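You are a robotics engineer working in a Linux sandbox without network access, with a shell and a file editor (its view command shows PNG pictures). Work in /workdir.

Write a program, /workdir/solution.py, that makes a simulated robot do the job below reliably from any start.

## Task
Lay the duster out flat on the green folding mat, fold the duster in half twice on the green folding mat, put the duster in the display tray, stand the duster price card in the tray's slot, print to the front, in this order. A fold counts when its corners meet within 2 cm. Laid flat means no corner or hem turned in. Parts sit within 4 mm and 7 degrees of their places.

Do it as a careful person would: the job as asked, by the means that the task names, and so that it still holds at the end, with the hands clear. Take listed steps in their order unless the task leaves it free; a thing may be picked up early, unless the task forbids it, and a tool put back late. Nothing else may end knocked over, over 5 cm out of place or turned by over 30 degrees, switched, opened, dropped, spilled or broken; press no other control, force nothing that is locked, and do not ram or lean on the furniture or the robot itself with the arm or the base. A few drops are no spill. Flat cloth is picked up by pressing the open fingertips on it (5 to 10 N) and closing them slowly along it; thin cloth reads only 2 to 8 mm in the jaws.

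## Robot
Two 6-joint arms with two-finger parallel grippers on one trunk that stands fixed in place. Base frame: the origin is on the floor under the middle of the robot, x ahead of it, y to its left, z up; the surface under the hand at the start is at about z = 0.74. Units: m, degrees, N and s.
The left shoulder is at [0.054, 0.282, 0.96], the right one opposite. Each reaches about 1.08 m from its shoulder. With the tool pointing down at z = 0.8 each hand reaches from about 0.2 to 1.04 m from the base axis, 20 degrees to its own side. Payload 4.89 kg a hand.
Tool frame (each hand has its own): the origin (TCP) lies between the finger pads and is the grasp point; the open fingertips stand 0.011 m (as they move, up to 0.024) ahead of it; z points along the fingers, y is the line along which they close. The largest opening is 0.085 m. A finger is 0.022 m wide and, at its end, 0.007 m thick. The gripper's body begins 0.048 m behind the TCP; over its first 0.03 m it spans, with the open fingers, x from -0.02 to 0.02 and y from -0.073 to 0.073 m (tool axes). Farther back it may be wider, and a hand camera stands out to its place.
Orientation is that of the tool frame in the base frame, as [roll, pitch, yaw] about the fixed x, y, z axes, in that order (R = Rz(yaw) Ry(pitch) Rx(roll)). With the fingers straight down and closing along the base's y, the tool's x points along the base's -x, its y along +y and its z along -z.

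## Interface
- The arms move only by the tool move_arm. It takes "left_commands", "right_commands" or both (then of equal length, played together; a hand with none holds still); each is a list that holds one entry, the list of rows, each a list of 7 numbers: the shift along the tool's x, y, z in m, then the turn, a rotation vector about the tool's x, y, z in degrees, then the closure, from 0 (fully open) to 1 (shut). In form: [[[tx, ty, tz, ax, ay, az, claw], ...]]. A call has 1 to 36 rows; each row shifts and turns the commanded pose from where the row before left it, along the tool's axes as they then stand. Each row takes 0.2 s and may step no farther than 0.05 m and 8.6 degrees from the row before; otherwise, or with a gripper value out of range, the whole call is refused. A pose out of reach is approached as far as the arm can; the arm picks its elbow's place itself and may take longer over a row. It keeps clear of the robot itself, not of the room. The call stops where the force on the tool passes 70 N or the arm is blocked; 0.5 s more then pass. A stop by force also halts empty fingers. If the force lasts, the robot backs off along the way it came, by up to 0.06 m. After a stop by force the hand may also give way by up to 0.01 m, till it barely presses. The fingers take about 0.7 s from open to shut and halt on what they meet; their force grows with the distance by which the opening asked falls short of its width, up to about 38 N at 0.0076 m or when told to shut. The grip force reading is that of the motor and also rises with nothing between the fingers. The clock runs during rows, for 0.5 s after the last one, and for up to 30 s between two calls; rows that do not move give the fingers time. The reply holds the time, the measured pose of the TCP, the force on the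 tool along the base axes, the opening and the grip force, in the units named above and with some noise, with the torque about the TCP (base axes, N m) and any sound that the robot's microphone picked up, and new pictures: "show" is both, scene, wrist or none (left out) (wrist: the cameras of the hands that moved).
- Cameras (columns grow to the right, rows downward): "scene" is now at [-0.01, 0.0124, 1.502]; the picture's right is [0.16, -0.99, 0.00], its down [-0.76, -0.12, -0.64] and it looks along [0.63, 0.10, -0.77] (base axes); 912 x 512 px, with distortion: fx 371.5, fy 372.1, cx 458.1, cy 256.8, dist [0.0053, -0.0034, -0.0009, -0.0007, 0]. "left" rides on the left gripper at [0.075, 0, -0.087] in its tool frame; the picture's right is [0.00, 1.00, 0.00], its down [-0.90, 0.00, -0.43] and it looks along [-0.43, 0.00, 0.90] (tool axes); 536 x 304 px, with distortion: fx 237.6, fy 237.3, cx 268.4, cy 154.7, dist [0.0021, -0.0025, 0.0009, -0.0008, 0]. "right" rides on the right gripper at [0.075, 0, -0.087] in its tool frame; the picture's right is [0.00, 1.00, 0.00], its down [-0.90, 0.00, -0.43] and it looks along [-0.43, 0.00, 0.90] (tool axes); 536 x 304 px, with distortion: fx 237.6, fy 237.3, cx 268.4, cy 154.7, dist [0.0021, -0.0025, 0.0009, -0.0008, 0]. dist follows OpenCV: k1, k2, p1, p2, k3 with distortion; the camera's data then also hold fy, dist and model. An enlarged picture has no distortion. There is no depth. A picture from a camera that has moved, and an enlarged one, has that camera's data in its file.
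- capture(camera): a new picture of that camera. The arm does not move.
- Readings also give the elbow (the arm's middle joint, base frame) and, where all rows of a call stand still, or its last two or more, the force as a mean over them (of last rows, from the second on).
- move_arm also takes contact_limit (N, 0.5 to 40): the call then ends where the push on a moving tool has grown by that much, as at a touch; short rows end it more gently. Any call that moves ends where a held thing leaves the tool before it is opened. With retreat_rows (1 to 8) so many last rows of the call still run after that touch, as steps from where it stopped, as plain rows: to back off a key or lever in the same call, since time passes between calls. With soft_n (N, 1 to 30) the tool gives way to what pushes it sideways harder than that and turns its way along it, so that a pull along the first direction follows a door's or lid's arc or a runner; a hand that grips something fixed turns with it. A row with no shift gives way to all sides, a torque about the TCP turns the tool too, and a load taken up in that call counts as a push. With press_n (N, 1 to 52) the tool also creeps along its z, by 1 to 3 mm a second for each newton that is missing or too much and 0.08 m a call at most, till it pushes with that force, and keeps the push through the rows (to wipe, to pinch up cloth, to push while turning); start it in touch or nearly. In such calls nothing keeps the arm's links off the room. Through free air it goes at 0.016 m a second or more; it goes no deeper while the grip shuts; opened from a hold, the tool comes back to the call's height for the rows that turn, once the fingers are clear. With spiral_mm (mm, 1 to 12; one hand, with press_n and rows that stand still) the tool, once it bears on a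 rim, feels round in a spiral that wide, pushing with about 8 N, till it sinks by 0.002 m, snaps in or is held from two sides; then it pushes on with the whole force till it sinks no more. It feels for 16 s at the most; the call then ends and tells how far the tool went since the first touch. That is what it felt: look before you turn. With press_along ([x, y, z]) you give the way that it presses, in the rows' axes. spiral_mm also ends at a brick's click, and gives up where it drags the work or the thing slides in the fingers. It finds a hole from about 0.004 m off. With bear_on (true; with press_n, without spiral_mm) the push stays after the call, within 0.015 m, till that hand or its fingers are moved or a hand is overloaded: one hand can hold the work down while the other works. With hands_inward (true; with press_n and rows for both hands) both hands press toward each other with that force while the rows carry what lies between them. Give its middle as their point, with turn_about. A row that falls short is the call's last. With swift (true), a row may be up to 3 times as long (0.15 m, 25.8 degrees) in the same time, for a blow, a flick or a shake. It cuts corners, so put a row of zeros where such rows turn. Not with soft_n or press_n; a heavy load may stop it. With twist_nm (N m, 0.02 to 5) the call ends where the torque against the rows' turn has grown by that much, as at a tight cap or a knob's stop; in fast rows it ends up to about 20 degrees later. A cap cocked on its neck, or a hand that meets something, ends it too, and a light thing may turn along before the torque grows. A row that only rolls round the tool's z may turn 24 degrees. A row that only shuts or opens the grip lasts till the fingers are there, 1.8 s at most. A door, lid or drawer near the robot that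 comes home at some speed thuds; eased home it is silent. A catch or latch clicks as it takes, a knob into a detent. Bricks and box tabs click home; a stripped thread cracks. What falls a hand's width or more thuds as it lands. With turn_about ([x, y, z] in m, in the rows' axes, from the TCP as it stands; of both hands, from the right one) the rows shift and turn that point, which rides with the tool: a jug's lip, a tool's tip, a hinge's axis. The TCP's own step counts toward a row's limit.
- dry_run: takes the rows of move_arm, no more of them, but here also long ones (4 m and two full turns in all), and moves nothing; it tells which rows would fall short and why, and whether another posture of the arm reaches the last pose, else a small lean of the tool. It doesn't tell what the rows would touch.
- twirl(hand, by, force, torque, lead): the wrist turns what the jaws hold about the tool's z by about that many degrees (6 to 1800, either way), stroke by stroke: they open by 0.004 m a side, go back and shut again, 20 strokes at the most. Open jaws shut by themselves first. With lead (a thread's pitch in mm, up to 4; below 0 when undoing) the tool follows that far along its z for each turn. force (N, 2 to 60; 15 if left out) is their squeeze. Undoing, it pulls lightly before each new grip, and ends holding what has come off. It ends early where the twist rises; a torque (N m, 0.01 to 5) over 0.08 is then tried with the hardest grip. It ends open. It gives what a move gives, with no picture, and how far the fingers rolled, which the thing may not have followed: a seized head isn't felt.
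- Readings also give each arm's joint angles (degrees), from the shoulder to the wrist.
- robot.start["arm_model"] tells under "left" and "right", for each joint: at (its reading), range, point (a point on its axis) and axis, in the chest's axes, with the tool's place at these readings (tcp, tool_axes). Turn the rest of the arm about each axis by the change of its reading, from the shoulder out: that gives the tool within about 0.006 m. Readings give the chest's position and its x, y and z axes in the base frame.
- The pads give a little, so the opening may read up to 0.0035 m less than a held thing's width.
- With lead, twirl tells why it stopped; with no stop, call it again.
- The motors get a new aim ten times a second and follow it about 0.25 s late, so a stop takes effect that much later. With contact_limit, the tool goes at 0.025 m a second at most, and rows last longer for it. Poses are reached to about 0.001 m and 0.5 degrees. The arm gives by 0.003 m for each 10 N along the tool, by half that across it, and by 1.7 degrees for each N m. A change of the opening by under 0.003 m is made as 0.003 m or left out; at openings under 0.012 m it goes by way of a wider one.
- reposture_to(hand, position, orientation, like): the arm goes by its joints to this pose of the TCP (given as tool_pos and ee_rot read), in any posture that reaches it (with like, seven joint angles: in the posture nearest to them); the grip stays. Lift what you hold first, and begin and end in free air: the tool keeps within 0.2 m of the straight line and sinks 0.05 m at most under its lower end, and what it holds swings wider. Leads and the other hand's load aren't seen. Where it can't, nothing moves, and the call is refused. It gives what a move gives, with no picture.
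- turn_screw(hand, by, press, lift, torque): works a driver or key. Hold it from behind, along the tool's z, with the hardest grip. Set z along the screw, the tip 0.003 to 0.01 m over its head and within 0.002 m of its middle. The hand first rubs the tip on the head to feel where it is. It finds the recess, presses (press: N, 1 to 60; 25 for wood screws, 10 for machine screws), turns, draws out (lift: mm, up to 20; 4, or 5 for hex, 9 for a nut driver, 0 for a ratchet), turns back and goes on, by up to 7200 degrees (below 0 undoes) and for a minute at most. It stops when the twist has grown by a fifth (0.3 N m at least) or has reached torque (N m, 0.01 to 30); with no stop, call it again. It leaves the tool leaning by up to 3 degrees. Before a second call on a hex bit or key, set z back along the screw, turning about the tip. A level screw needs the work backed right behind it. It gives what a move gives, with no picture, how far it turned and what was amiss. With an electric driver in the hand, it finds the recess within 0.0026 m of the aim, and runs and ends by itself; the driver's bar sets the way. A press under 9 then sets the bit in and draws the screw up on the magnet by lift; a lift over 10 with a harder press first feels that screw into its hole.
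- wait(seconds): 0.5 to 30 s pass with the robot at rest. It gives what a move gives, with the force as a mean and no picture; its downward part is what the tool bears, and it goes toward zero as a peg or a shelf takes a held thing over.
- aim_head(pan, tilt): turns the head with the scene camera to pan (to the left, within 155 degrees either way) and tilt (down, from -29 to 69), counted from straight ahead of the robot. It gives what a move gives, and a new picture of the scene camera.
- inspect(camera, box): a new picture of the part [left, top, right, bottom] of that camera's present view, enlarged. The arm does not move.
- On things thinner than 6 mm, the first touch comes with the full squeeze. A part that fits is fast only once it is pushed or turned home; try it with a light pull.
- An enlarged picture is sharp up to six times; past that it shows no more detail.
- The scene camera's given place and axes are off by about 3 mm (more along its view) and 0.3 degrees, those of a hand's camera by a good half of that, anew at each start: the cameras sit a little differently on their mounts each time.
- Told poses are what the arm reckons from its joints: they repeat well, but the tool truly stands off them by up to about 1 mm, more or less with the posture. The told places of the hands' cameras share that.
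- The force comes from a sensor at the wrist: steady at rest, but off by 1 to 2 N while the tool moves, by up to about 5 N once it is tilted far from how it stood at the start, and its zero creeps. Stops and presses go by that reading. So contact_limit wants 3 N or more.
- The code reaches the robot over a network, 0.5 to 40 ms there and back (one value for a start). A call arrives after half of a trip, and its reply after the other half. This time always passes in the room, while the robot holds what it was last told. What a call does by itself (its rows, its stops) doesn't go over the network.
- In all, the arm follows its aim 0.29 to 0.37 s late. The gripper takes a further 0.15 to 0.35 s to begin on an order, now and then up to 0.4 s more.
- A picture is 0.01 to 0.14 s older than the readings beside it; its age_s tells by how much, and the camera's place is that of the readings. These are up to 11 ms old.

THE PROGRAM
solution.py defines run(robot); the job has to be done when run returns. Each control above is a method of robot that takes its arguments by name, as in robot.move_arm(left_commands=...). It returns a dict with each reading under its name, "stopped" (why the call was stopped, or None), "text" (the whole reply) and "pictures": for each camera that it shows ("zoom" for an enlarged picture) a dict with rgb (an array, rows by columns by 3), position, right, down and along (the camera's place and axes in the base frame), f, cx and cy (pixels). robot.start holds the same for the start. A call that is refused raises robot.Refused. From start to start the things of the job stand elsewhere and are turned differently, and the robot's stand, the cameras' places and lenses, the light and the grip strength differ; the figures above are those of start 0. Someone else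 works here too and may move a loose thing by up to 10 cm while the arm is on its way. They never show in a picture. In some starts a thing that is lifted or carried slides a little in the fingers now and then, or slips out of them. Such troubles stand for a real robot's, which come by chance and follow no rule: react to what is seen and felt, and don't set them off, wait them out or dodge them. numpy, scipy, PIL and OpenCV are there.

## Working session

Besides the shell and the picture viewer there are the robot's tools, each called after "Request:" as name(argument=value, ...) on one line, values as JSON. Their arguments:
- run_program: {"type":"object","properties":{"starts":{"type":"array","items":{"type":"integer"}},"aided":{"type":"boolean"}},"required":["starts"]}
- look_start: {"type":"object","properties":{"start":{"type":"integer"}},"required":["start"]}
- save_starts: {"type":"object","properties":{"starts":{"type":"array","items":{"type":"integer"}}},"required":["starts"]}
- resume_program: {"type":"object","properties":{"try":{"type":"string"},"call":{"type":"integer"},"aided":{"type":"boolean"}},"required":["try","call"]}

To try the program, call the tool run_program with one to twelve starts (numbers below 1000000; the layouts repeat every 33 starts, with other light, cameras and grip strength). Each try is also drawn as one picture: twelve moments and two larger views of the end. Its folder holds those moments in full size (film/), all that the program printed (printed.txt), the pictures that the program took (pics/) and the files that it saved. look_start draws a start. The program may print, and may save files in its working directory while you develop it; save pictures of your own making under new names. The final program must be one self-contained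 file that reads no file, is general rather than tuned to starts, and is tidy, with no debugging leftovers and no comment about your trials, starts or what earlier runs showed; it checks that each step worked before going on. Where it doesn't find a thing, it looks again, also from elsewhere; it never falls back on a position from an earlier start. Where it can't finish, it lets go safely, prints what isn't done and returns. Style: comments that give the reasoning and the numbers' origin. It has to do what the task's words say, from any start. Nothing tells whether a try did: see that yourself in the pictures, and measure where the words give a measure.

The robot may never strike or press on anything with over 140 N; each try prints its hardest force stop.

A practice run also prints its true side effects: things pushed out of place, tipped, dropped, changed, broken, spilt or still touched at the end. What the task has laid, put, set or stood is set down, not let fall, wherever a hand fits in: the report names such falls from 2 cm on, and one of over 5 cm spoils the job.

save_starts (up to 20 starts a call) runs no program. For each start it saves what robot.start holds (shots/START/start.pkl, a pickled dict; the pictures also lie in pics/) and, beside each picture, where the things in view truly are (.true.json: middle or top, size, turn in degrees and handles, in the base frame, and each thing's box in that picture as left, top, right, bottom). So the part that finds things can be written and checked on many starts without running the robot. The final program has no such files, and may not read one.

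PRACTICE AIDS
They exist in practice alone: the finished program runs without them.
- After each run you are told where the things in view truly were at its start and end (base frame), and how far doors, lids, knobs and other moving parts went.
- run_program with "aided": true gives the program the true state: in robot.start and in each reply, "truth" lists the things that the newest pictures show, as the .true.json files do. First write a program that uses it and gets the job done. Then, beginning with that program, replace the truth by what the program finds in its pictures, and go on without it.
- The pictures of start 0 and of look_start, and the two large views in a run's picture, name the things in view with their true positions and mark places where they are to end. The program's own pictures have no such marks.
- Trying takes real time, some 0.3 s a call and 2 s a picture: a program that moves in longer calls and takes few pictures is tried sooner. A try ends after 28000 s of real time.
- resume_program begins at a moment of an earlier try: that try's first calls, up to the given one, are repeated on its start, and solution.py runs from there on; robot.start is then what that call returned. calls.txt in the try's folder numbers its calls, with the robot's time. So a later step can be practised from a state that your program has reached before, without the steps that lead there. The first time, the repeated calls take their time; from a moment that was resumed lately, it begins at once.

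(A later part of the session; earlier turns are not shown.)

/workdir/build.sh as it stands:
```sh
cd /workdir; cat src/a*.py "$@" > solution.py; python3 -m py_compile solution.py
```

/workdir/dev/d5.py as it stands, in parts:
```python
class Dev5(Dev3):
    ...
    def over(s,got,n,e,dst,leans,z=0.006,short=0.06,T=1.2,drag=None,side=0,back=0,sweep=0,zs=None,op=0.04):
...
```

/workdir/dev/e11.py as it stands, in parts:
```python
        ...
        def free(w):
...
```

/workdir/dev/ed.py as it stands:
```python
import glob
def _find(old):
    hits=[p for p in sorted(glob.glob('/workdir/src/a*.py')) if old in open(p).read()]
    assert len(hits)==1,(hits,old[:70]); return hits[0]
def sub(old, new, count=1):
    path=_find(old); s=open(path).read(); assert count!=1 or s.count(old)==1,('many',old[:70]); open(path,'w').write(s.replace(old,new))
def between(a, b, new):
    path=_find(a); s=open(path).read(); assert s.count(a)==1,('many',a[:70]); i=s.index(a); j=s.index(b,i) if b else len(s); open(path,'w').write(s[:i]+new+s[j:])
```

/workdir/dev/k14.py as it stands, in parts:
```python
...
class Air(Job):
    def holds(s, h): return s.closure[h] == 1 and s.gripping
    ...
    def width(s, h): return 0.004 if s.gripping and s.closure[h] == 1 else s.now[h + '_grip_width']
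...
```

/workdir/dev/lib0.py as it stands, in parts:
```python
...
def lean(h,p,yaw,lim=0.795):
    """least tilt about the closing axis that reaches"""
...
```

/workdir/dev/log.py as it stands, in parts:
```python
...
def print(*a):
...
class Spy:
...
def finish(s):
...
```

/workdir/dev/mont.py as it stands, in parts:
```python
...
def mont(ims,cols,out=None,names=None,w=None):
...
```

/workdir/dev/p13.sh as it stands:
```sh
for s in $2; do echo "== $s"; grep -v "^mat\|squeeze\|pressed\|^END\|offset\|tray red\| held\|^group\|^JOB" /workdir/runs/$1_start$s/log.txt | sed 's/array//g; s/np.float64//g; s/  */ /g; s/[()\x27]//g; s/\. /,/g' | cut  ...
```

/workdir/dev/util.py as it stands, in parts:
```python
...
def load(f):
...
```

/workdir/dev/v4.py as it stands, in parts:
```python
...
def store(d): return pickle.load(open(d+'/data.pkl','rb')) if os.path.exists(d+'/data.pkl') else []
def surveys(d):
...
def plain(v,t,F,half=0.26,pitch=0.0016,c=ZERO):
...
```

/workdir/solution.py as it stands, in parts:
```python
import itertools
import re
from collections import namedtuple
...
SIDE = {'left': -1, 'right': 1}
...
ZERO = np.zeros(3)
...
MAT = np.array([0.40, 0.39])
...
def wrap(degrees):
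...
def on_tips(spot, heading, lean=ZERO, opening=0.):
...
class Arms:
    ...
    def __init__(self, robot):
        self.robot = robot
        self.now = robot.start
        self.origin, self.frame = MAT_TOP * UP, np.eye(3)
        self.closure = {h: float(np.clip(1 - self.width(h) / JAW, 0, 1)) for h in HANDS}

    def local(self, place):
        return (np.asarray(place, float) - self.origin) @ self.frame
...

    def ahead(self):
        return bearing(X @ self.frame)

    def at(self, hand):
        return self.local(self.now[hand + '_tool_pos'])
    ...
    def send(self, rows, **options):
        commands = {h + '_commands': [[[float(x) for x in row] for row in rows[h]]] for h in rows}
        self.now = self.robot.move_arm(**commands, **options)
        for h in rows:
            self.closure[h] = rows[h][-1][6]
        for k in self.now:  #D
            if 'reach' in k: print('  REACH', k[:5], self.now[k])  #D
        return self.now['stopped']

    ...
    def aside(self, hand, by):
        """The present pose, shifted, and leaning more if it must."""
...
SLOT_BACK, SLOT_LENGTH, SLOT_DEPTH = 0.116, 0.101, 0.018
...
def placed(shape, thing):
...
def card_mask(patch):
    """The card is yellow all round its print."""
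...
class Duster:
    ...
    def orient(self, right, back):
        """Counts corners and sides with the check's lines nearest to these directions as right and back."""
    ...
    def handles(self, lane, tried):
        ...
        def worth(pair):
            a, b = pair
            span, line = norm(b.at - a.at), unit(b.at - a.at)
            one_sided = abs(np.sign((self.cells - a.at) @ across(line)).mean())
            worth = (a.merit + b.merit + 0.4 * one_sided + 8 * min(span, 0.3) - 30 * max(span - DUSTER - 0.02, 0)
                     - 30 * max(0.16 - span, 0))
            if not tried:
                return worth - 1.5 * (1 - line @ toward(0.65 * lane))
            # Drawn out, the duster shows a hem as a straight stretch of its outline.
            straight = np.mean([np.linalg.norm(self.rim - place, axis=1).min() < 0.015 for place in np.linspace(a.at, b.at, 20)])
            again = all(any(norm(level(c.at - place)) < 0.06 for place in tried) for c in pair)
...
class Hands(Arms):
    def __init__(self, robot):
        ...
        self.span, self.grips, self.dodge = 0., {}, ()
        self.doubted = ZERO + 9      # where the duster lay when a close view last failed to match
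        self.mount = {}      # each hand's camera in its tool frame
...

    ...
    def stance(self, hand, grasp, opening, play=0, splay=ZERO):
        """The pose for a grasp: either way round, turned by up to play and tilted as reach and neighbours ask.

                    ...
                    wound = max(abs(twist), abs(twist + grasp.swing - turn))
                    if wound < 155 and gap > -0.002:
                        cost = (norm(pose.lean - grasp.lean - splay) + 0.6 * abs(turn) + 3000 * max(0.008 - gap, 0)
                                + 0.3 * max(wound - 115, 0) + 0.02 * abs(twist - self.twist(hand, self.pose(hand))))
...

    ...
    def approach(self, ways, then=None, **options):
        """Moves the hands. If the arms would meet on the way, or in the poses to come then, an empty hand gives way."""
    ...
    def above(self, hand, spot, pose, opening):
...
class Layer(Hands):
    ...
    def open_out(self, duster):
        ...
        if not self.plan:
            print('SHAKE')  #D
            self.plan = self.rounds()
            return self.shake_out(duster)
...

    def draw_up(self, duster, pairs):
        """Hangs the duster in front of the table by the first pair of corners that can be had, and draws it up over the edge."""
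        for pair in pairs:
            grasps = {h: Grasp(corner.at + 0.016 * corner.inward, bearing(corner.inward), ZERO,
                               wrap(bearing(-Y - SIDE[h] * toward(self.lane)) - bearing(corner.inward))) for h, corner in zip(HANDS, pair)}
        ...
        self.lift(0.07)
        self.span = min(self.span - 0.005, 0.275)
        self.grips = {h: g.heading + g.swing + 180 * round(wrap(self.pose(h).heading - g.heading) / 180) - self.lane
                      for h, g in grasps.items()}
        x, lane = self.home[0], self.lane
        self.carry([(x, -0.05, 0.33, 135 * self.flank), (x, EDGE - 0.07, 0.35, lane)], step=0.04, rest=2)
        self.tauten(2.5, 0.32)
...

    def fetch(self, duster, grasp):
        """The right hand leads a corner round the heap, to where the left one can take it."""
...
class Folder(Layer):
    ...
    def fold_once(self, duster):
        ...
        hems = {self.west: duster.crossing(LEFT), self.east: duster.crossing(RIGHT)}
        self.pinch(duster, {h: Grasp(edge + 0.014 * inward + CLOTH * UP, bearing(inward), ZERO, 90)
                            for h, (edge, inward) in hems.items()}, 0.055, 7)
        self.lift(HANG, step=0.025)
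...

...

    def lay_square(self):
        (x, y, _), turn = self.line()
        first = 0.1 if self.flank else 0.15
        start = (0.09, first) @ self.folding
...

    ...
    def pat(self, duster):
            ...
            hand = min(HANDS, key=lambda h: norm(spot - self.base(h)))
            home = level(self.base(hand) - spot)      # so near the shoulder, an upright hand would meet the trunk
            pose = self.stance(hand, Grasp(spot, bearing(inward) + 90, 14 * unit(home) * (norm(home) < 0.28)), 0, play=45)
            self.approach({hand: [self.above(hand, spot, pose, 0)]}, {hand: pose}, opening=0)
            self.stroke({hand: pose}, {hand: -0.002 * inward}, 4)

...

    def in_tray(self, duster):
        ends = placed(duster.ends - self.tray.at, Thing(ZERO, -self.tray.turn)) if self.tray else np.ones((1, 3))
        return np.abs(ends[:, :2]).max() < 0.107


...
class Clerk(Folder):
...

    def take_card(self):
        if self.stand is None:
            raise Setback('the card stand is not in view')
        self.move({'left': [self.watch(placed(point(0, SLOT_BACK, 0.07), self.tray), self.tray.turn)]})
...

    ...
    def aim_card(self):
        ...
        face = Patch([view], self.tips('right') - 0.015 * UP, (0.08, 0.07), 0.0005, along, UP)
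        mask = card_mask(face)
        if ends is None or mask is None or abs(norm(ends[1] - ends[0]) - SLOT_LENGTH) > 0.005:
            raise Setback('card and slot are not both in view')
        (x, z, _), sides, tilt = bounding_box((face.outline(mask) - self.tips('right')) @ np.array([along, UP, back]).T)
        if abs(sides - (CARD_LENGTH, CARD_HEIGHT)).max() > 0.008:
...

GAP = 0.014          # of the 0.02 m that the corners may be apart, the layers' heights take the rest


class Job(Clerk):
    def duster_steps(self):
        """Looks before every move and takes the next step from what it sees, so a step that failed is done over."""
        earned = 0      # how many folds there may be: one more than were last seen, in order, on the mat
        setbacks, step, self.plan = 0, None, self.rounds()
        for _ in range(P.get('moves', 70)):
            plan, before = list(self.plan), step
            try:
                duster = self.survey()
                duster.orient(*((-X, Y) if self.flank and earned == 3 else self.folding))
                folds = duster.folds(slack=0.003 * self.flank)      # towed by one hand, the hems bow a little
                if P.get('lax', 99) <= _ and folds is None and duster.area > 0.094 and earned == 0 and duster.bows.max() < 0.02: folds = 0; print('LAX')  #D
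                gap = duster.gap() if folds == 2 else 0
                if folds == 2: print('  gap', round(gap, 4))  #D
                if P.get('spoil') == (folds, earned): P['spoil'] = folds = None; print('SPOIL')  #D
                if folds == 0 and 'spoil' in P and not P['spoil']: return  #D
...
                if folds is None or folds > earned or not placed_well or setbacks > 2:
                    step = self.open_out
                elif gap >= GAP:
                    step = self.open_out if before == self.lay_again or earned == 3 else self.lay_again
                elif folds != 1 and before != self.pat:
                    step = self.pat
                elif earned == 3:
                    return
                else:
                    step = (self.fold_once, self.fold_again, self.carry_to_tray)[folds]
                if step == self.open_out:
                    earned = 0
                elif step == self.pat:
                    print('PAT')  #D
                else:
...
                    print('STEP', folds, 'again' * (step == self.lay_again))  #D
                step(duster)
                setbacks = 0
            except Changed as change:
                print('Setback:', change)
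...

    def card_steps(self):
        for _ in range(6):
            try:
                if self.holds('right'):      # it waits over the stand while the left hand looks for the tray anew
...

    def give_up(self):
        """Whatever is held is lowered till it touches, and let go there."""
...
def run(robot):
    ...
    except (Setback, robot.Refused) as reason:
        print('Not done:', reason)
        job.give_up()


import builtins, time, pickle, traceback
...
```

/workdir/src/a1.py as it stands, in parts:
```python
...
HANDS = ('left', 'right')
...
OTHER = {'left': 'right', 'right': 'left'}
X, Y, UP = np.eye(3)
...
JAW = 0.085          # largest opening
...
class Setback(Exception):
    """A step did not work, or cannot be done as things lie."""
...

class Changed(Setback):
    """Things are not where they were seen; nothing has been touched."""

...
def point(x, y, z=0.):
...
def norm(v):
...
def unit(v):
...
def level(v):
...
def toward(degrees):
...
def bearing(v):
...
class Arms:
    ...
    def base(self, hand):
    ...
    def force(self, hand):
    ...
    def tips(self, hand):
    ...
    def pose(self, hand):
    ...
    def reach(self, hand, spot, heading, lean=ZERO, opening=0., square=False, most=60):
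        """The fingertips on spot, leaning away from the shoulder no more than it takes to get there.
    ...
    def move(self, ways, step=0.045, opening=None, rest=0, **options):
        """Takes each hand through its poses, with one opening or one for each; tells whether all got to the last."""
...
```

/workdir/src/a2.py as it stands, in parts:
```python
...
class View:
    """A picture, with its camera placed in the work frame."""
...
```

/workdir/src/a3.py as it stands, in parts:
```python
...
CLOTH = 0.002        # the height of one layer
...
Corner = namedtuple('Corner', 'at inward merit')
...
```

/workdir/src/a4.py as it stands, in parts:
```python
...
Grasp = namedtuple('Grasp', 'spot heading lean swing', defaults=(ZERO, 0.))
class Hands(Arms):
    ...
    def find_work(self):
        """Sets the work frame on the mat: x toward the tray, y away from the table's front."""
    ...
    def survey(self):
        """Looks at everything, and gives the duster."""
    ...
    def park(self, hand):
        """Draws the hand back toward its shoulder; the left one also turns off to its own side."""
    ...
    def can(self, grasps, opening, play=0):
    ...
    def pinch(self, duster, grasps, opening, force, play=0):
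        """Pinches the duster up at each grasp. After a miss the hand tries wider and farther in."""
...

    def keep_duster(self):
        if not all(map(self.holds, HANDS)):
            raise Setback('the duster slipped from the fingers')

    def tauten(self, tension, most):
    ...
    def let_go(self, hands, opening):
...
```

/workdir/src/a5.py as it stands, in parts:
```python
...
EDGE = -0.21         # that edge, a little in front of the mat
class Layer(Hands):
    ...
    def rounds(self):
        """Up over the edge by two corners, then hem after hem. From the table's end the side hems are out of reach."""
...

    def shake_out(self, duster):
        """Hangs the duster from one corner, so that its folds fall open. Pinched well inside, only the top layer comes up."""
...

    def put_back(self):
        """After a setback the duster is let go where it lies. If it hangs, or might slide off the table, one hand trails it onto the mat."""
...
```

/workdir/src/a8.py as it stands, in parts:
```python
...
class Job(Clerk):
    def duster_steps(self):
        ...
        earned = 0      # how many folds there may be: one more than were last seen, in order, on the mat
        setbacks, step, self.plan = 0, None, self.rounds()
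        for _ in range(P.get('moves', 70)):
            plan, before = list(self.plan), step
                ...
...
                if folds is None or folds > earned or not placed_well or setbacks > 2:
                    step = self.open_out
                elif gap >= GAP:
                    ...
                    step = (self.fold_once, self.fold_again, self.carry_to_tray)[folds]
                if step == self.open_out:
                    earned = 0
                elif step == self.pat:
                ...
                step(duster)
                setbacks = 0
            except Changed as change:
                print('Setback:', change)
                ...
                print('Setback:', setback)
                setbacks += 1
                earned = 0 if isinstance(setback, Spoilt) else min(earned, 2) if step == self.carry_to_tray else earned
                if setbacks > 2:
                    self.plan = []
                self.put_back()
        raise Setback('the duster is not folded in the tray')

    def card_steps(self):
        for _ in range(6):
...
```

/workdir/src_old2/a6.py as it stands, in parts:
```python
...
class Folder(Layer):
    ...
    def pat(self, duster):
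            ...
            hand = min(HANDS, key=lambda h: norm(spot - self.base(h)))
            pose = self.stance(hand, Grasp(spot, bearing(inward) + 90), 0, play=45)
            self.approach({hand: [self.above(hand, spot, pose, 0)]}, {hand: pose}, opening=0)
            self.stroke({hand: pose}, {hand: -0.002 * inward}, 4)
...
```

View /workdir/view/v.png

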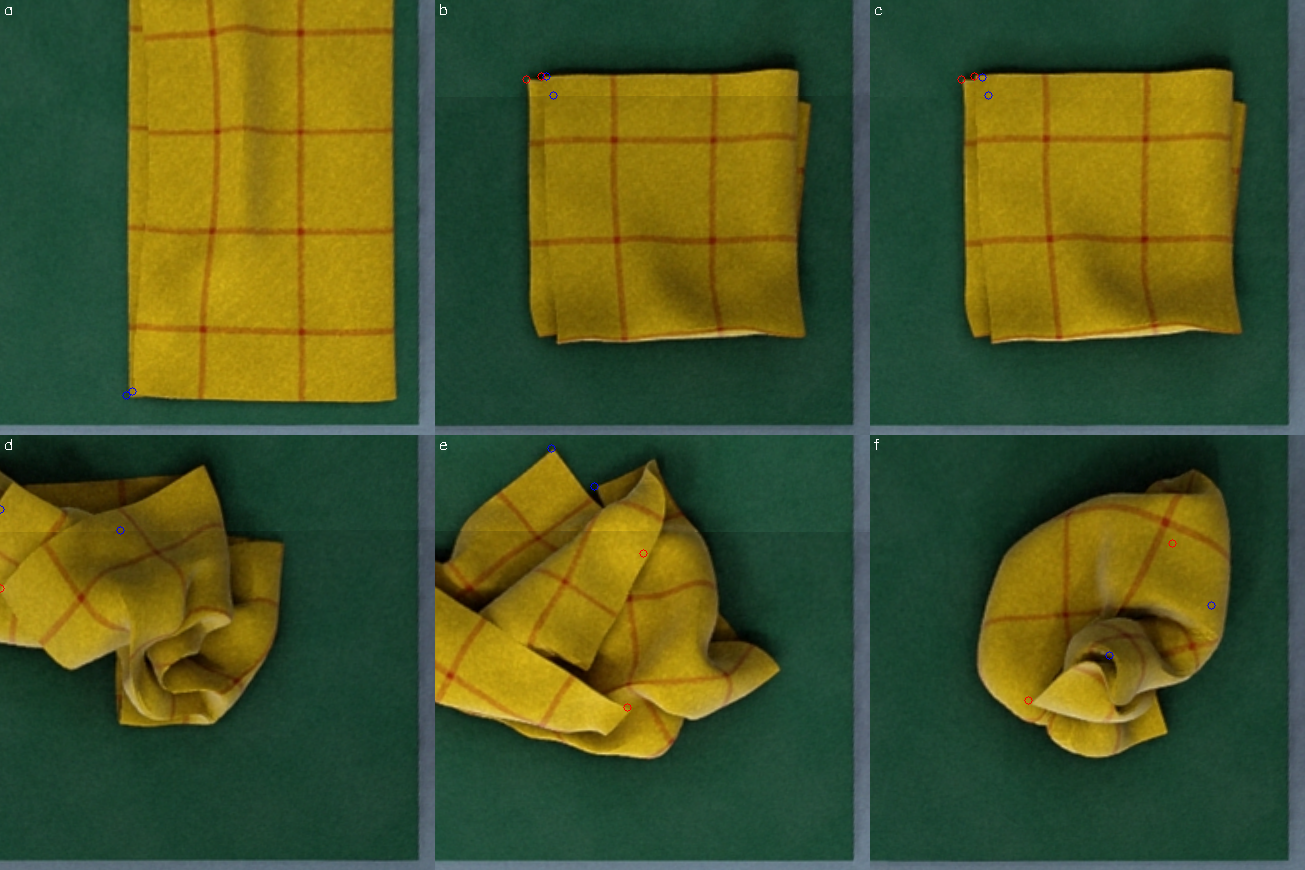

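```bash
cd /workdir/dev; cat > v11.py <<'EOF'
from v4 import *
ims=[];nm=[]
for s in (272,305,338,371,279,345):
    d='/workdir/runs/072_start%d'%s; S=store(d); Q=surveys(d)
    T=[e for e in S if e['tag']=='tray']
    v,t,F,tt=Q[-3]; ims.append(plain(v,t,F,half=0.11,pitch=0.0008,c=(0.065,-0.09))); nm.append(str(s))
for s in (272,305,338,371,279,345):
    d='/workdir/runs/072_start%d'%s; S=store(d)
    e=[e for e in S if e['tag']=='tray'][-1]; F=Fr(e['frame']); ims.append(plain([View(e['pic'],F)],e['truth'].get('duster'),F,half=0.11,pitch=0.0008,c=(0.345,-0.06))); nm.append(str(s))
for s in (272,305,338,371,279,345):
    d='/workdir/runs/072_start%d'%s; Q=surveys(d)
    v,t,F,tt=Q[{272:8,305:10,338:10,371:11,279:6,345:6}[s]]; ims.append(plain(v,t,F,half=0.2,pitch=0.00146,c=(0.025,-0.025))); nm.append(str(s))
mont(ims,6,'/workdir/view/v.png',nm)
EOF
python3 v11.py; for s in 272 338 371 279; do grep "GAP" ../runs/072_start$s/log.txt | sed 's/.*GAP/GAP/; s/  */ /g' | sed -n '2p;$p'; done;  grep -h "^ squeeze.*\] \[.*\] \[" ../runs/07[12]*/log.txt | awk '{gsub(/[][,]/," "); printf "(%s %s) ", $6, $9}'
```

```text
GAP 20 [ 6 -9 1] [-4 2 3] [-5 8 5] [ 3 -2 19]
GAP 22 [-5 -9 3] [-1 5 4] [10 6 6] [-3 -1 22]
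GAP 20 [ 4 -10 1] [-2 2 4] [-4 5 6] [ 2 2 17]
GAP 20 [ -4 -12 3] [-2 4 5] [3 5 7] [ 2 3 15]
GAP 17 [ 4 -9 1] [-1 2 4] [-3 6 6] [ 1 1 15]
GAP 20 [ -5 -10 3] [-2 3 5] [5 4 6] [ 1 2 18]
GAP 16 [ 5 -4 1] [6 5 2] [-4 2 2] [-7 -3 9]
GAP 14 [-6 -4 3] [ 0 -2 5] [1 5 6] [ 5 0 11]
(4.8 2.3) (5.7 4.8) (8. 3.5) (7.3 2.2) (5.4 2.2) (6.1 4.9) (5.2 3.2) (6.4 5.) (5.2 4.5) (10. 4.3) (11.9 5.) (2.7 5.7) (2.9 6.3) (2. 6.7) (4.4 6.5) (6.1 0.5) (3.9 4.9) (3.7 3.7) (6.9 1.6) (8. 0.7) (8.3 3.8) (1. 1.6) (2.3 3.2) (3.8 7.1) 
```

View /workdir/view/v.png

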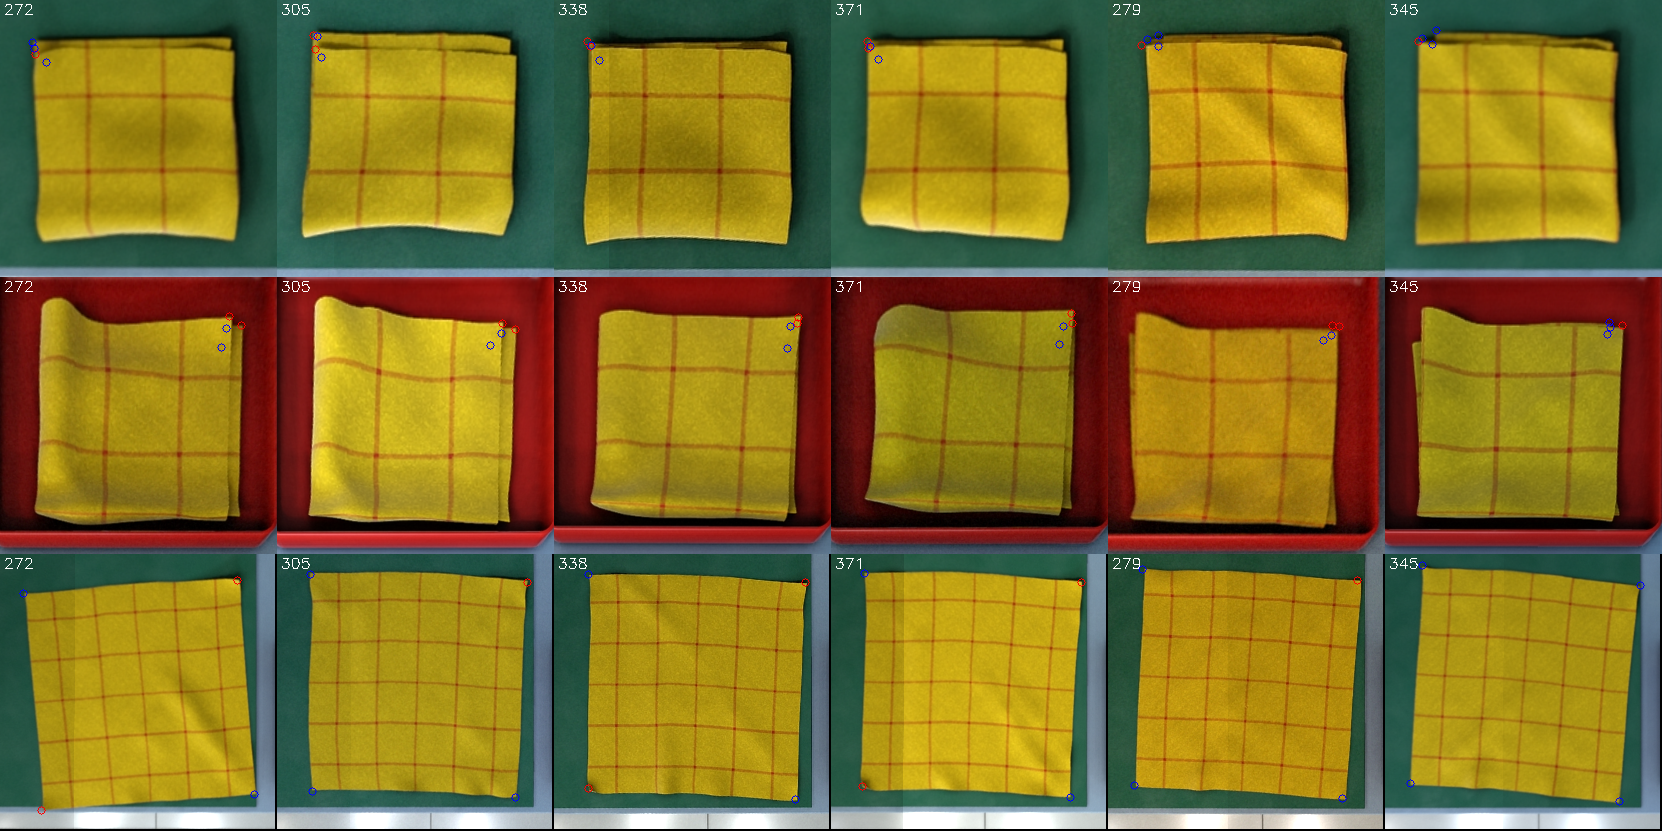

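```bash
cd /workdir/dev; python3 - <<'EOF'
from ed import *
sub("""        if not all(map(self.holds, HANDS)):
            raise Setback('the duster slipped from the fingers')
""", """        if not all(map(self.holds, hands)):
            raise Slipped('the duster slipped from the fingers')
""")
sub("    def keep_duster(self):", "    def keep_duster(self, hands=HANDS):")
sub('''class Changed(Setback):''', '''class Slipped(Setback):
    """The fingers lost the duster on its way."""


class Changed(Setback):''')
between("    def shake_out(self, duster):", "    def put_back", '''    def take_one_handed(self, duster, corners):
        """Pinches the duster near the first of these corners that a hand gets at; well inside, only the top layer comes up."""
        for corner, hand in itertools.product(corners, (self.near, self.far)):
            grasp = Grasp(level(corner.at) + 0.045 * corner.inward + 4 * CLOTH * UP, bearing(corner.inward))
            if self.can({hand: grasp}, 0.045, play=45):
                self.park(OTHER[hand])
                self.pinch(duster, {hand: grasp}, 0.045, 5, play=45)
                return hand
        raise Setback('no hand can get at the duster')

    def shake_out(self, duster):
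        """Hangs the duster from one corner, so that its folds fall open."""
        corners = sorted(duster.corners(), key=lambda corner: -corner.merit)[:3]
        first = self.shakes // 2 % 3      # a corner that has not served twice gives way to the next best
        self.shakes += 1
        hand = self.take_one_handed(duster, corners[first:] + corners[:first] + [Corner(duster.middle, X, 0)])
        if not self.trail(hand):
            raise Slipped('the duster slipped from the fingers')

    def unsnag(self, duster):
        """A duster that leaves the fingers lift after lift may be caught on the mat. So it is drawn off that, low and slowly."""
        print('UNSNAG')  #D
        hand = self.take_one_handed(duster, [Corner(duster.middle - 0.045 * way, way, 0) for way in (X, Y)])
        spots = [point(*self.tips(hand)[:2], 0.02), point(self.tips(hand)[0], EDGE - 0.26, 0.02)]
        self.move({hand: [self.reach(hand, spot, self.pose(hand).heading) for spot in spots]}, step=0.015)
        print('  dragged', self.tips(hand), self.force(hand))  #D
        if not (self.holds(hand) and self.trail(hand)):
            raise Slipped('the duster slipped from the fingers')
        self.plan = self.rounds()

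    def trail(self, hand):
        """Lifts the duster clear with one hand, its diagonal being 0.45 m, trails it down across the mat, and tells whether it held."""
        way = toward(-20 if self.flank else 30)
        spots = [point(*self.tips(hand)[:2], 0.46)] + [point(0.14, 0.1 - 0.13 * self.flank, height) - run * way for run, height in
                                                       ((0.33, 0.46), (0.22, 0.33), (0.11, 0.2), (0.03, 0.07), (0, 0.015))]
        outs = [level(spot - self.base(hand)) for spot in spots]
        spots = [spot - unit(out) * max(norm(out) - 0.95, 0) for spot, out in zip(spots, outs)]      # kept within reach
        self.move({hand: [self.reach(hand, spot, self.pose(hand).heading, most=70) for spot in spots]}, step=0.035)
        held = self.holds(hand)
        self.let_go([hand], 0.05)
        return held

''')
sub("    def keep_duster(self, hands=HANDS):", "    def keep_duster(self):")
sub("map(self.holds, hands)):\n            raise Slipped", "map(self.holds, HANDS)):\n            raise Slipped")
sub("        setbacks, step, self.plan = 0, None, self.rounds()\n", "        setbacks = slips = 0      # in a row\n        step, self.plan = None, self.rounds()\n")
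sub("""                if folds is None or folds > earned or not placed_well or setbacks > 2:
""", """                if folds is None and slips >= 2 and before != self.unsnag:
                    step = self.unsnag
                elif folds is None or folds > earned or not placed_well or setbacks > 2:
""")
sub("                if step == self.open_out:\n", "                if step in (self.open_out, self.unsnag):\n")
sub("                setbacks = 0\n", "                setbacks = slips = 0\n")
sub("                setbacks += 1\n", "                setbacks, slips = setbacks + 1, slips + isinstance(setback, Slipped)\n                if setbacks > 8:\n                    break\n")
sub("                if setbacks > 8:\n                    break\n", "")
sub("""                self.put_back()
""", """                self.put_back()
                if setbacks > 9:      # nothing has worked for ten moves
                    break
""")
EOF
cat > k15.py <<'EOF'
def run(robot):
    now = robot.start; spy = Spy(robot); spy.start = pickle.load(open('/workdir/shots/26/start.pkl', 'rb'))
    s = Job(spy); s.now = now; s.closure = {h: float(np.clip(1 - s.width(h) / JAW, 0, 1)) for h in HANDS}
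    s.find_work()
    try:
        for k in range(3):
            try: s.unsnag(s.survey()); print('FREE'); break
            except Setback as e: print('Setback', e); s.put_back()
        s.survey()
    except Exception: print(traceback.format_exc())
    finish(s)
EOF
cd ..; ls shots/26/start.pkl; sh build.sh dev/log.py dev/k15.py
```

```text
shots/26/start.pkl
```

Request:
resume_program(try="072_start59", call=216, aided=true)

```text
start 59: the program ran to its end; ended at 402 s after 40 calls; force stops 4, the hardest at 134 N; side effects: du duster is still touched; picture: runs/073_start59/film.png
truly, at the start (base frame, m): duster middle [0.755, 0.239, 0.761], its own corners [[0.753, 0.333, 0.743], [0.669, 0.209, 0.743], [0.69, 0.142, 0.743], [0.894, 0.255, 0.743]], 37% lying open; green folding mat top [0.741, 0.313, 0.742], turned -135.0 degrees; tray top [0.462, 0.111, 0.744], turned -135.0 degrees; duster price card middle [0.616, -0.026, 0.782], turned -139.0 degrees; card stand middle [0.616, -0.026, 0.752], turned -139.0 degrees; display tray middle [0.466, 0.107, 0.765], turned -135.0 degrees
truly, at the end (base frame, m): duster middle [0.567, 0.406, 0.738], its own corners [[0.61, 0.426, 0.752], [0.544, 0.431, 0.692], [0.563, 0.434, 0.565], [0.592, 0.458, 0.661]], 14% lying open; green folding mat top [0.741, 0.313, 0.742], turned -135.0 degrees; tray top [0.462, 0.111, 0.744], turned -135.0 degrees; duster price card middle [0.616, -0.026, 0.782], turned -139.0 degrees; display tray middle [0.466, 0.107, 0.765], turned -135.0 degrees; price ticket middle [0.946, 0.553, 0.808], turned -135.0 degrees; card stand middle [0.616, -0.026, 0.752], turned -139.0 degrees
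```

```bash
cd /workdir; d=$(ls -d runs/073*); echo $d; sed 's/array//g; s/np.float64//g; s/  */ /g; s/sides.*|//' $d/log.txt | cut -c1-200
```

```text
runs/073_start59
mat (([ 0.015, -0. , 0. ]), 0.0, True)
SURVEY 5 call 10 t 343.1 folds None area 0.21 at [ 36 -18] 31.0  open 0.22 top 70 true [73 35 93 88]
UNSNAG
 stance ('left', 180, ([0., 0.]))
 offset [-4 0] 0.005
 squeeze [0.0035]
 MOVE stopped in row 22 (left hand): the held thing left the tool; the commanded pose is now the [0.0, 0.0853]
 dragged [ 0.022 -0.323 0.022] [-0.495 0.212 0.2 ]
Setback the duster slipped from the fingers
SURVEY 9 call 24 t 372.3 folds None area 0.15 at [ 65 -165] -26.0  open 0.22 top 33 true [236 182 163 204]
UNSNAG
 stance ('left', 180, ([0., 0.]))
 offset [-6 2] 0.002
 squeeze [0.0019]
 MOVE stopped in row 11 (left hand): the force on the tool passed its limit at 70 N (the reading [0.0024, 0.0853]
 dragged [ 0.044 -0.231 0.02 ] [ 3.394 20.506 -1.7 ]
 MOVE stopped in row 5 (left hand): the held thing left the tool; the commanded pose is now the [0.0019, 0.0853]
 MOVE stopped in row 3 (left hand): the force on the tool passed its limit at 96 N (the readings [0.0019, 0.0853]
 MOVE stopped in row 3 (left hand): the force on the tool passed its limit at 96 N (the readings [0.0505, 0.0853]
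FREE
 MOVE stopped in row 4 (left hand): the force on the tool passed its limit at 134 N (the reading [0.0489, 0.0853]
SURVEY 13 call 40 t 401.6 folds None area 0.14 at [ 34 -156] 25.0  open 0.14 top 122 true [ 89 129 104 97]
END t 401.6 real 1544
```

```bash
cd /workdir/dev; python3 - <<'EOF'
from ed import *
sub('''class Slipped(Setback):
    """The fingers lost the duster on its way."""


''', '')
sub("""        if not all(map(self.holds, HANDS)):
            raise Slipped(""", """        if not all(map(self.holds, HANDS)):
            raise Setback(""")
between("    def take_one_handed(self, duster, corners):", "    def put_back", '''    def shake_out(self, duster):
        """Hangs the duster from one corner, so that its folds fall open. Pinched well inside, only the top layer comes up."""
        corners = sorted(duster.corners(), key=lambda corner: -corner.merit)[:3]
        first = self.shakes // 2 % 3      # a corner that has not served twice gives way to the next best
        corners = corners[first:] + corners[:first] + [Corner(duster.middle, X, 0)]
        self.shakes += 1
        for corner, hand in itertools.product(corners, (self.near, self.far)):
            grasp = Grasp(level(corner.at) + 0.045 * corner.inward + 4 * CLOTH * UP, bearing(corner.inward))
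            if self.can({hand: grasp}, 0.045, play=45):
                self.park(OTHER[hand])
                self.pinch(duster, {hand: grasp}, 0.045, 5, play=45)
                return self.trail(hand)
        raise Setback('no hand can get at the duster')

    def trail(self, hand):
        """Lifts the duster clear with one hand, its diagonal being 0.45 m, and trails it down across the mat."""
        way = toward(-20 if self.flank else 30)
        spots = [point(*self.tips(hand)[:2], 0.46)] + [point(0.14, 0.1 - 0.13 * self.flank, height) - run * way for run, height in
                                                       ((0.33, 0.46), (0.22, 0.33), (0.11, 0.2), (0.03, 0.07), (0, 0.015))]
        outs = [level(spot - self.base(hand)) for spot in spots]
        spots = [spot - unit(out) * max(norm(out) - 0.95, 0) for spot, out in zip(spots, outs)]      # kept within reach
        self.move({hand: [self.reach(hand, spot, self.pose(hand).heading, most=70) for spot in spots]}, step=0.035)
        self.let_go([hand], 0.05)

''')
sub("""    def ahead(self):
        return bearing(X @ self.frame)

""", "")
sub("        self.closure = {h: float(np.clip(1 - self.width(h) / JAW, 0, 1)) for h in HANDS}\n", "        self.closure = {h: float(np.clip(1 - self.width(h) / JAW, 0, 1)) for h in HANDS}\n        self.jolts = 0      # how often the robot's own force limit has stopped a move\n")
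sub("        for k in self.now:  #D\n", "        self.jolts += 'passed its limit' in (self.now['stopped'] or '') and 'contact_limit' not in options\n        for k in self.now:  #D\n")
between("            home = level(self.base(hand) - spot)", "            self.approach({hand: [self.above(hand, spot, pose, 0)]}", "            pose = self.stance(hand, Grasp(spot, bearing(inward) + 90), 0, play=45)\n")
sub("self.doubted = ZERO + 9      #", "self.doubted = np.full(3, np.inf)      #")
sub("import itertools\n", '''"""Lays a duster flat, folds it twice, puts it in the display tray and stands its price card in the tray's slot.

All places are in a work frame on the mat's top: x toward the tray, y away from the table's front, z up.
Before each move the hands' cameras look from above, and the state that they show decides the next move.
So every step is checked by the look that follows it, and one that did not work is done over.
Sizes are those of the things themselves and of the gripper; units are metres, degrees and newtons.
"""
import contextlib
import itertools
''')
between("GAP = 0.014 ", "    def card_steps", '''GAP = 0.014          # of the 0.02 m that the corners may be apart, the layers' heights take the rest
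MOVES = 40           # the duster takes about 12 moves, and as many again each time that it is opened out anew


class Job(Clerk):
    def duster_steps(self):
        """Looks before every move and takes the next step from what it sees, so a step that failed is done over."""
        earned = 0      # how many folds there may be: one more than were last seen in order on the mat; 3 is the tray
        setbacks = 0    # in a row
        step, self.plan = None, self.rounds()
        for _ in range(MOVES):
            plan, before = list(self.plan), step
            try:
                duster = self.survey()
                duster.orient(*((-X, Y) if self.flank and earned == 3 else self.folding))
                folds = duster.folds(slack=0.003 * self.flank)      # towed by one hand, the hems bow a little
                gap = duster.gap() if folds == 2 else 0
                if folds == 2: print('  gap', round(gap, 4))  #D
                placed_well = self.in_tray(duster) if earned == 3 else np.abs(duster.ends[:, :2]).max() < MAT.max() / 2 + 0.01
                if folds is None or folds > earned or not placed_well or setbacks > 2:
                    step = self.open_out
                elif gap >= GAP:
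                    step = self.open_out if before == self.lay_again or earned == 3 else self.lay_again
                elif earned == 3 and folds == 2:
                    return
                elif folds != 1 and before != self.pat:
                    step = self.pat
                else:
                    step = (self.fold_once, self.fold_again, self.carry_to_tray)[folds]
                if step == self.open_out:
                    earned = 0
                elif step != self.pat:
                    earned, self.plan = min(folds + 1, 2) + (step == self.carry_to_tray), ['peel'] + self.rounds()[1:]
                    print('STEP', folds, 'again' * (step == self.lay_again))  #D
                if step == self.pat: print('PAT')  #D
                step(duster)
                setbacks = 0
            except Changed as change:
                print('Setback:', change)
                self.plan, step = plan, before
                earned = min(earned, 2)
            except Setback as setback:
                print('Setback:', setback)
                setbacks += 1
                if isinstance(setback, Spoilt):
                    earned = 0
                elif step == self.carry_to_tray:
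                    earned = min(earned, 2)
                if setbacks > 2:
                    self.plan = []
                self.put_back()
            # Only a cloth that is caught on something pulls hard enough to stop the arm, and it must not be torn free.
            if self.jolts > 1 or setbacks > 8:
                break
        raise Setback('the duster is not folded in the tray, and the card is not in the slot')

''')
sub("""        print('Not done:', reason)
        job.give_up()
""", """        print('Not done:', reason)
        with contextlib.suppress(Setback, robot.Refused):
            job.give_up()
""")
EOF
cd ..; cat > final.sh <<'EOF'
cd /workdir; cat src/a*.py | grep -v '#D$' > solution.py; python3 -m py_compile solution.py
EOF
sh final.sh; wc -l solution.py; grep -n "print(\|P\[\|P\.get\|keep(\|seen(\|trace\|#D\|sbox\|err(" solution.py; python3 -m pyflakes solution.py 2>&1 | head; awk 'length>130' solution.py | wc -l; awk '{if(length>m)m=length}END{print m}' solution.py; grep -h "stopped in row" runs/07[0-3]*/log.txt | sed 's/row [0-9]*//; s/\[.*//' | sort | uniq -c; grep -h "^ tap" runs/072*/log.txt | head -3 | cut -c1-200
```

```text
1512 solution.py
1456:                print('Setback:', change)
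1460:                print('Setback:', setback)
1486:                print('Setback:', setback)
1508:        print('The duster lies folded in the tray, and its price card stands in the slot.')
1510:        print('Not done:', reason)
python3.13: No module named pyflakes
12
153
      1   MOVE stopped in  (left hand): the arm was blocked (arm near the other arm); the commanded  
      1   MOVE stopped in  (left hand): the force on the tool passed its limit at 134 N (the reading 
      1   MOVE stopped in  (left hand): the force on the tool passed its limit at 70 N (the reading 
      2   MOVE stopped in  (left hand): the force on the tool passed its limit at 70 N (the readings 
      1   MOVE stopped in  (left hand): the force on the tool passed its limit at 80 N (the reading 
      2   MOVE stopped in  (left hand): the force on the tool passed its limit at 96 N (the readings 
      2   MOVE stopped in  (left hand): the held thing left the tool; the commanded pose is now the 
     12   MOVE stopped in  (left hand): the held thing left the tool; the commanded pose is now the  
      9   MOVE stopped in  (right hand): the force on the tool changed by as much as was asked; the 
      7   MOVE stopped in  (right hand): the force on the tool changed by as much as was asked; the  
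      1   MOVE stopped in  (right hand): the force on the tool passed its limit at 70 N (the readin 
      4   MOVE stopped in  (right hand): the held thing left the tool; the commanded pose is now th 
      9   MOVE stopped in  (right hand): the held thing left the tool; the commanded pose is now the 
      6  spiral 
     16  tap 
 tap [-0.317  0.327 -0.236] stopped in row 4 (right hand): the force on the tool changed by as much as was asked; the commanded pose now lies on the row's line, as far along as the tool got
 tap [-0.318 -0.492 -1.997] stopped in row 5 (right hand): the force on the tool changed by as much as was asked; the commanded pose now lies on the row's line, as far along as the tool got
 tap [ -0.574   0.54  -17.031] stopped in row 10 (right hand): the force on the tool changed by as much as was asked; the commanded pose now lies on the row's line, as far along as the tool got
```

```bash
cd /workdir/dev; python3 - <<'EOF'
from ed import *
sub(" and 'contact_limit' not in options\n", "\n")
EOF
cd ..; sh final.sh; cat > dev/lint.py <<'EOF'
import ast,builtins,re,dis,types
src=open('/workdir/solution.py').read(); ns={}; exec(compile(src,'s','exec'),ns)
def codes(c):
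    yield c
    for k in c.co_consts:
        if isinstance(k,types.CodeType): yield from codes(k)
for c in codes(compile(src,'s','exec')):
    for i in dis.get_instructions(c):
        if i.opname=='LOAD_GLOBAL' and i.argval not in ns and not hasattr(builtins,i.argval): print('undefined',i.argval,c.co_name)
T=ast.parse(src)
for n in ast.walk(T):
    if isinstance(n,(ast.FunctionDef,ast.ClassDef)) and len(re.findall(r'\b'+n.name+r'\b',src))<2: print('unused',n.name)
    if isinstance(n,ast.FunctionDef):
        names=[x for x in ast.walk(n) if isinstance(x,ast.Name)]
        for v in {x.id for x in names if isinstance(x.ctx,ast.Store)}-{x.id for x in names if isinstance(x.ctx,ast.Load)}-{'_'}: print('unused var',n.name,v)
        for a in n.args.args:
            if a.arg not in {x.id for x in names} and a.arg!='self': print('unused arg',n.name,a.arg)
for k in ns:
    if k.isupper() and len(re.findall(r'\b'+k+r'\b',src))<2: print('unused const',k)
for a in set(re.findall(r'self\.(\w+)',src)):
    if len(re.findall(r'\.'+a+r'\b',src))<2 and 'def '+a not in src: print('attr once',a)
EOF
python3 dev/lint.py; awk 'length>135{print NR": "$0}' solution.py
```

```text
1023:                                wrap(bearing(-Y - SIDE[h] * toward(self.lane)) - bearing(corner.inward))) for h, corner in zip(HANDS, pair)}
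1026:             if self.flank and pair is pairs[0] and pair[0].at[1] > -0.01 and self.can({'right': grasps['left']._replace(swing=-60)}, 0.065, play=30):
1064:         swing = [(x + 0.08 * abs(np.sin(np.radians(turn * k))), (1 - k) * (self.back + 0.005) + k * (y - 0.02), 0.3 - 0.08 * k * k, self.lane + turn * k)
1123:         """After a setback the duster is let go where it lies. If it hangs, or might slide off the table, one hand trails it onto the mat."""
1245:                 ways[h] = [on_tips(spots[h] + (depth + offsets[h] @ back) * back + level(lower) * o / 2, *pose[1:], o) for o in openings]
1387:         self.move({'right': [self.reach('right', placed(point(0, SLOT_BACK + 0.012, 0.13), self.tray), self.tray.turn + 180)]}, step=0.03)
1478:                     self.move({'right': [self.aside('right', 0.03 * UP), self.reach('right', self.stand.at + 0.13 * UP, 180)]}, step=0.03)
```

```bash
cd /workdir/dev; python3 - <<'EOF'
from ed import *
between("        for pair in pairs:\n            grasps = {h: Grasp(corner.at + 0.016", "        else:\n            print('SHAKE')", '''        def grasp(hand, corner):      # 0.016 m inside the corner, which swings round to point outward and to the back
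            heading = bearing(corner.inward)
            return Grasp(corner.at + 0.016 * corner.inward, heading, ZERO, wrap(bearing(-Y - SIDE[hand] * toward(self.lane)) - heading))
        for pair in pairs:
            grasps = {h: grasp(h, corner) for h, corner in zip(HANDS, pair)}
            if self.can(grasps, 0.065, play=30):
                break
            too_far = grasps['left']._replace(swing=-60)
            if self.flank and pair is pairs[0] and pair[0].at[1] > -0.01 and self.can({'right': too_far}, 0.065, play=30):
                self.plan.insert(0, 'up')
                return self.fetch(duster, too_far)
''')
sub('''        def grasp(hand, corner):      # 0.016 m inside the corner, which swings round to point outward and to the back
            heading = bearing(corner.inward)
            return Grasp(corner.at + 0.016 * corner.inward, heading, ZERO, wrap(bearing(-Y - SIDE[hand] * toward(self.lane)) - heading))
''', '''        def grasp(hand, corner):      # just inside the corner, which swings round to point outward and to the back
            heading, goal = bearing(corner.inward), bearing(-Y - SIDE[hand] * toward(self.lane))
            return Grasp(corner.at + 0.016 * corner.inward, heading, ZERO, wrap(goal - heading))
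''')
sub("""        swing = [(x + 0.08 * abs(np.sin(np.radians(turn * k))), (1 - k) * (self.back + 0.005) + k * (y - 0.02), 0.3 - 0.08 * k * k, self.lane + turn * k)
                 for k""", """        swing = [(x + 0.08 * abs(np.sin(np.radians(turn * k))), (1 - k) * (self.back + 0.005) + k * (y - 0.02),
                  0.3 - 0.08 * k * k, self.lane + turn * k) for k""")
sub('''"""After a setback the duster is let go where it lies. If it hangs, or might slide off the table, one hand trails it onto the mat."""''', '''"""After a setback the duster is let go. If it hangs, or might slide off the table, one hand first trails it onto the mat."""''')
sub("""                ways[h] = [on_tips(spots[h] + (depth + offsets[h] @ back) * back + level(lower) * o / 2, *pose[1:], o) for o in openings]
""", """                goal = spots[h] + (depth + offsets[h] @ back) * back
                ways[h] = [on_tips(goal + level(lower) * o / 2, *pose[1:], o) for o in openings]
""")
sub("""        self.move({'right': [self.reach('right', placed(point(0, SLOT_BACK + 0.012, 0.13), self.tray), self.tray.turn + 180)]}, step=0.03)
""", """        over = placed(point(0, SLOT_BACK + 0.012, 0.13), self.tray)
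        self.move({'right': [self.reach('right', over, self.tray.turn + 180)]}, step=0.03)
""")
sub("""                    self.move({'right': [self.aside('right', 0.03 * UP), self.reach('right', self.stand.at + 0.13 * UP, 180)]}, step=0.03)
""", """                    way = [self.aside('right', 0.03 * UP), self.reach('right', self.stand.at + 0.13 * UP, 180)]
                    self.move({'right': way}, step=0.03)
""")
# comments on where the numbers come from
sub("                    if wound < 155 and gap > -0.002:\n", "                    # Costs count as degrees of lean. The last joint keeps 20 degrees from its stop, the hand 0.008 m from things.\n                    if wound < 155 and gap > -0.002:\n")
sub("        self.span = min(self.span - 0.005, 0.275)\n", "        self.span = min(self.span - 0.005, 0.275)      # slack, even if the corners are those of one hem\n")
sub("        x, lane = self.home[0], self.lane\n", "        # At a height of 0.35 m it hangs clear of the table; lowered beyond the edge, it is drawn over that nearly level.\n        x, lane = self.home[0], self.lane\n")
sub("            span, line = norm(b.at - a.at), unit(b.at - a.at)\n", "            # The ends of a hem are true corners, at most a side apart, with the cloth all on one side of them.\n            span, line = norm(b.at - a.at), unit(b.at - a.at)\n")
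sub("        self.pinch(duster, {h: Grasp(edge + 0.014 * inward + CLOTH * UP, bearing(inward), ZERO, 90)\n", "        # The middle red line marks the fold; 0.014 m inside the hem, the fingers' whole width of 0.022 m is on the cloth.\n        self.pinch(duster, {h: Grasp(edge + 0.014 * inward + CLOTH * UP, bearing(inward), ZERO, 90)\n")
sub("    def lay_square(self):\n", '    def lay_square(self):\n        """Trails the duster down by its second fold, which ends 0.125 m from the mat\'s middle."""\n')
sub("    def in_tray(self, duster):\n", '    def in_tray(self, duster):\n        """The tray\'s inner walls are 0.107 m from its middle."""\n')
sub("    def take_card(self):\n", '    def take_card(self):\n        """Takes the card by its faces from above and draws it out of its stand, print still to the front."""\n')
sub("    def card_steps(self):\n", '    def card_steps(self):\n        """Moves the card from its stand to the slot, till it is seen standing there."""\n')
sub("""        mask = card_mask(face)
        if mask is None:
            return False
""", """        mask = card_mask(face)
        if mask is None:
            return False
""")
EOF
cd ..; sh final.sh; python3 dev/lint.py; awk 'length>135{print NR": "$0}' solution.py; sed -n 1015,1052p solution.py; grep -n -i "trial\|start [0-9]\|run [0-9]\|debug" solution.py; cp solution.py final_v1.py
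```

```text
            self.draw_up(duster, duster.handles(self.lane, self.tried)[:12])
        elif move == 'peel':      # pinched well inside, only the upper layer's corners come up
            self.draw_up(duster, [[Corner(end + 0.036 * duster.inward(end), duster.inward(end), 1) for end in duster.ends[[0, 3]]]])
        else:
            self.draw_off(duster, FRONT if move == 'front' else RIGHT)

    def draw_up(self, duster, pairs):
        """Hangs the duster in front of the table by the first pair of corners that can be had, and draws it up over the edge."""
        def grasp(hand, corner):      # just inside the corner, which swings round to point outward and to the back
            heading, goal = bearing(corner.inward), bearing(-Y - SIDE[hand] * toward(self.lane))
            return Grasp(corner.at + 0.016 * corner.inward, heading, ZERO, wrap(goal - heading))
        for pair in pairs:
            grasps = {h: grasp(h, corner) for h, corner in zip(HANDS, pair)}
            if self.can(grasps, 0.065, play=30):
                break
            too_far = grasps['left']._replace(swing=-60)
            if self.flank and pair is pairs[0] and pair[0].at[1] > -0.01 and self.can({'right': too_far}, 0.065, play=30):
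                self.plan.insert(0, 'up')
                return self.fetch(duster, too_far)
        else:
            return self.shake_out(duster)
        self.pinch(duster, grasps, 0.065, 5, play=30)
        self.lift(0.07)
        self.span = min(self.span - 0.005, 0.275)      # slack, even if the corners are those of one hem
        self.grips = {h: g.heading + g.swing + 180 * round(wrap(self.pose(h).heading - g.heading) / 180) - self.lane
                      for h, g in grasps.items()}
        # At a height of 0.35 m it hangs clear of the table; lowered beyond the edge, it is drawn over that nearly level.
        x, lane = self.home[0], self.lane
        self.carry([(x, -0.05, 0.33, 135 * self.flank), (x, EDGE - 0.07, 0.35, lane)], step=0.04, rest=2)
        self.tauten(2.5, 0.32)
        x += self.flank * max(0.28 - self.span, 0) / 2      # a short span is kept to the left hand's side
        self.carry([(x, EDGE - 0.07, 0.06, lane), (x, -0.15, 0.03, lane)], step=0.04)
        self.carry([(x, self.back - 0.03, 0.025, lane), (x, self.back, 0.002, lane)], lean=30 * Y)
        self.tried = [self.tips(h) for h in HANDS]
        self.let_go(HANDS, 0.05)

    def fetch(self, duster, grasp):
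        """The right hand leads a corner round the heap, to where the left one can take it."""
```

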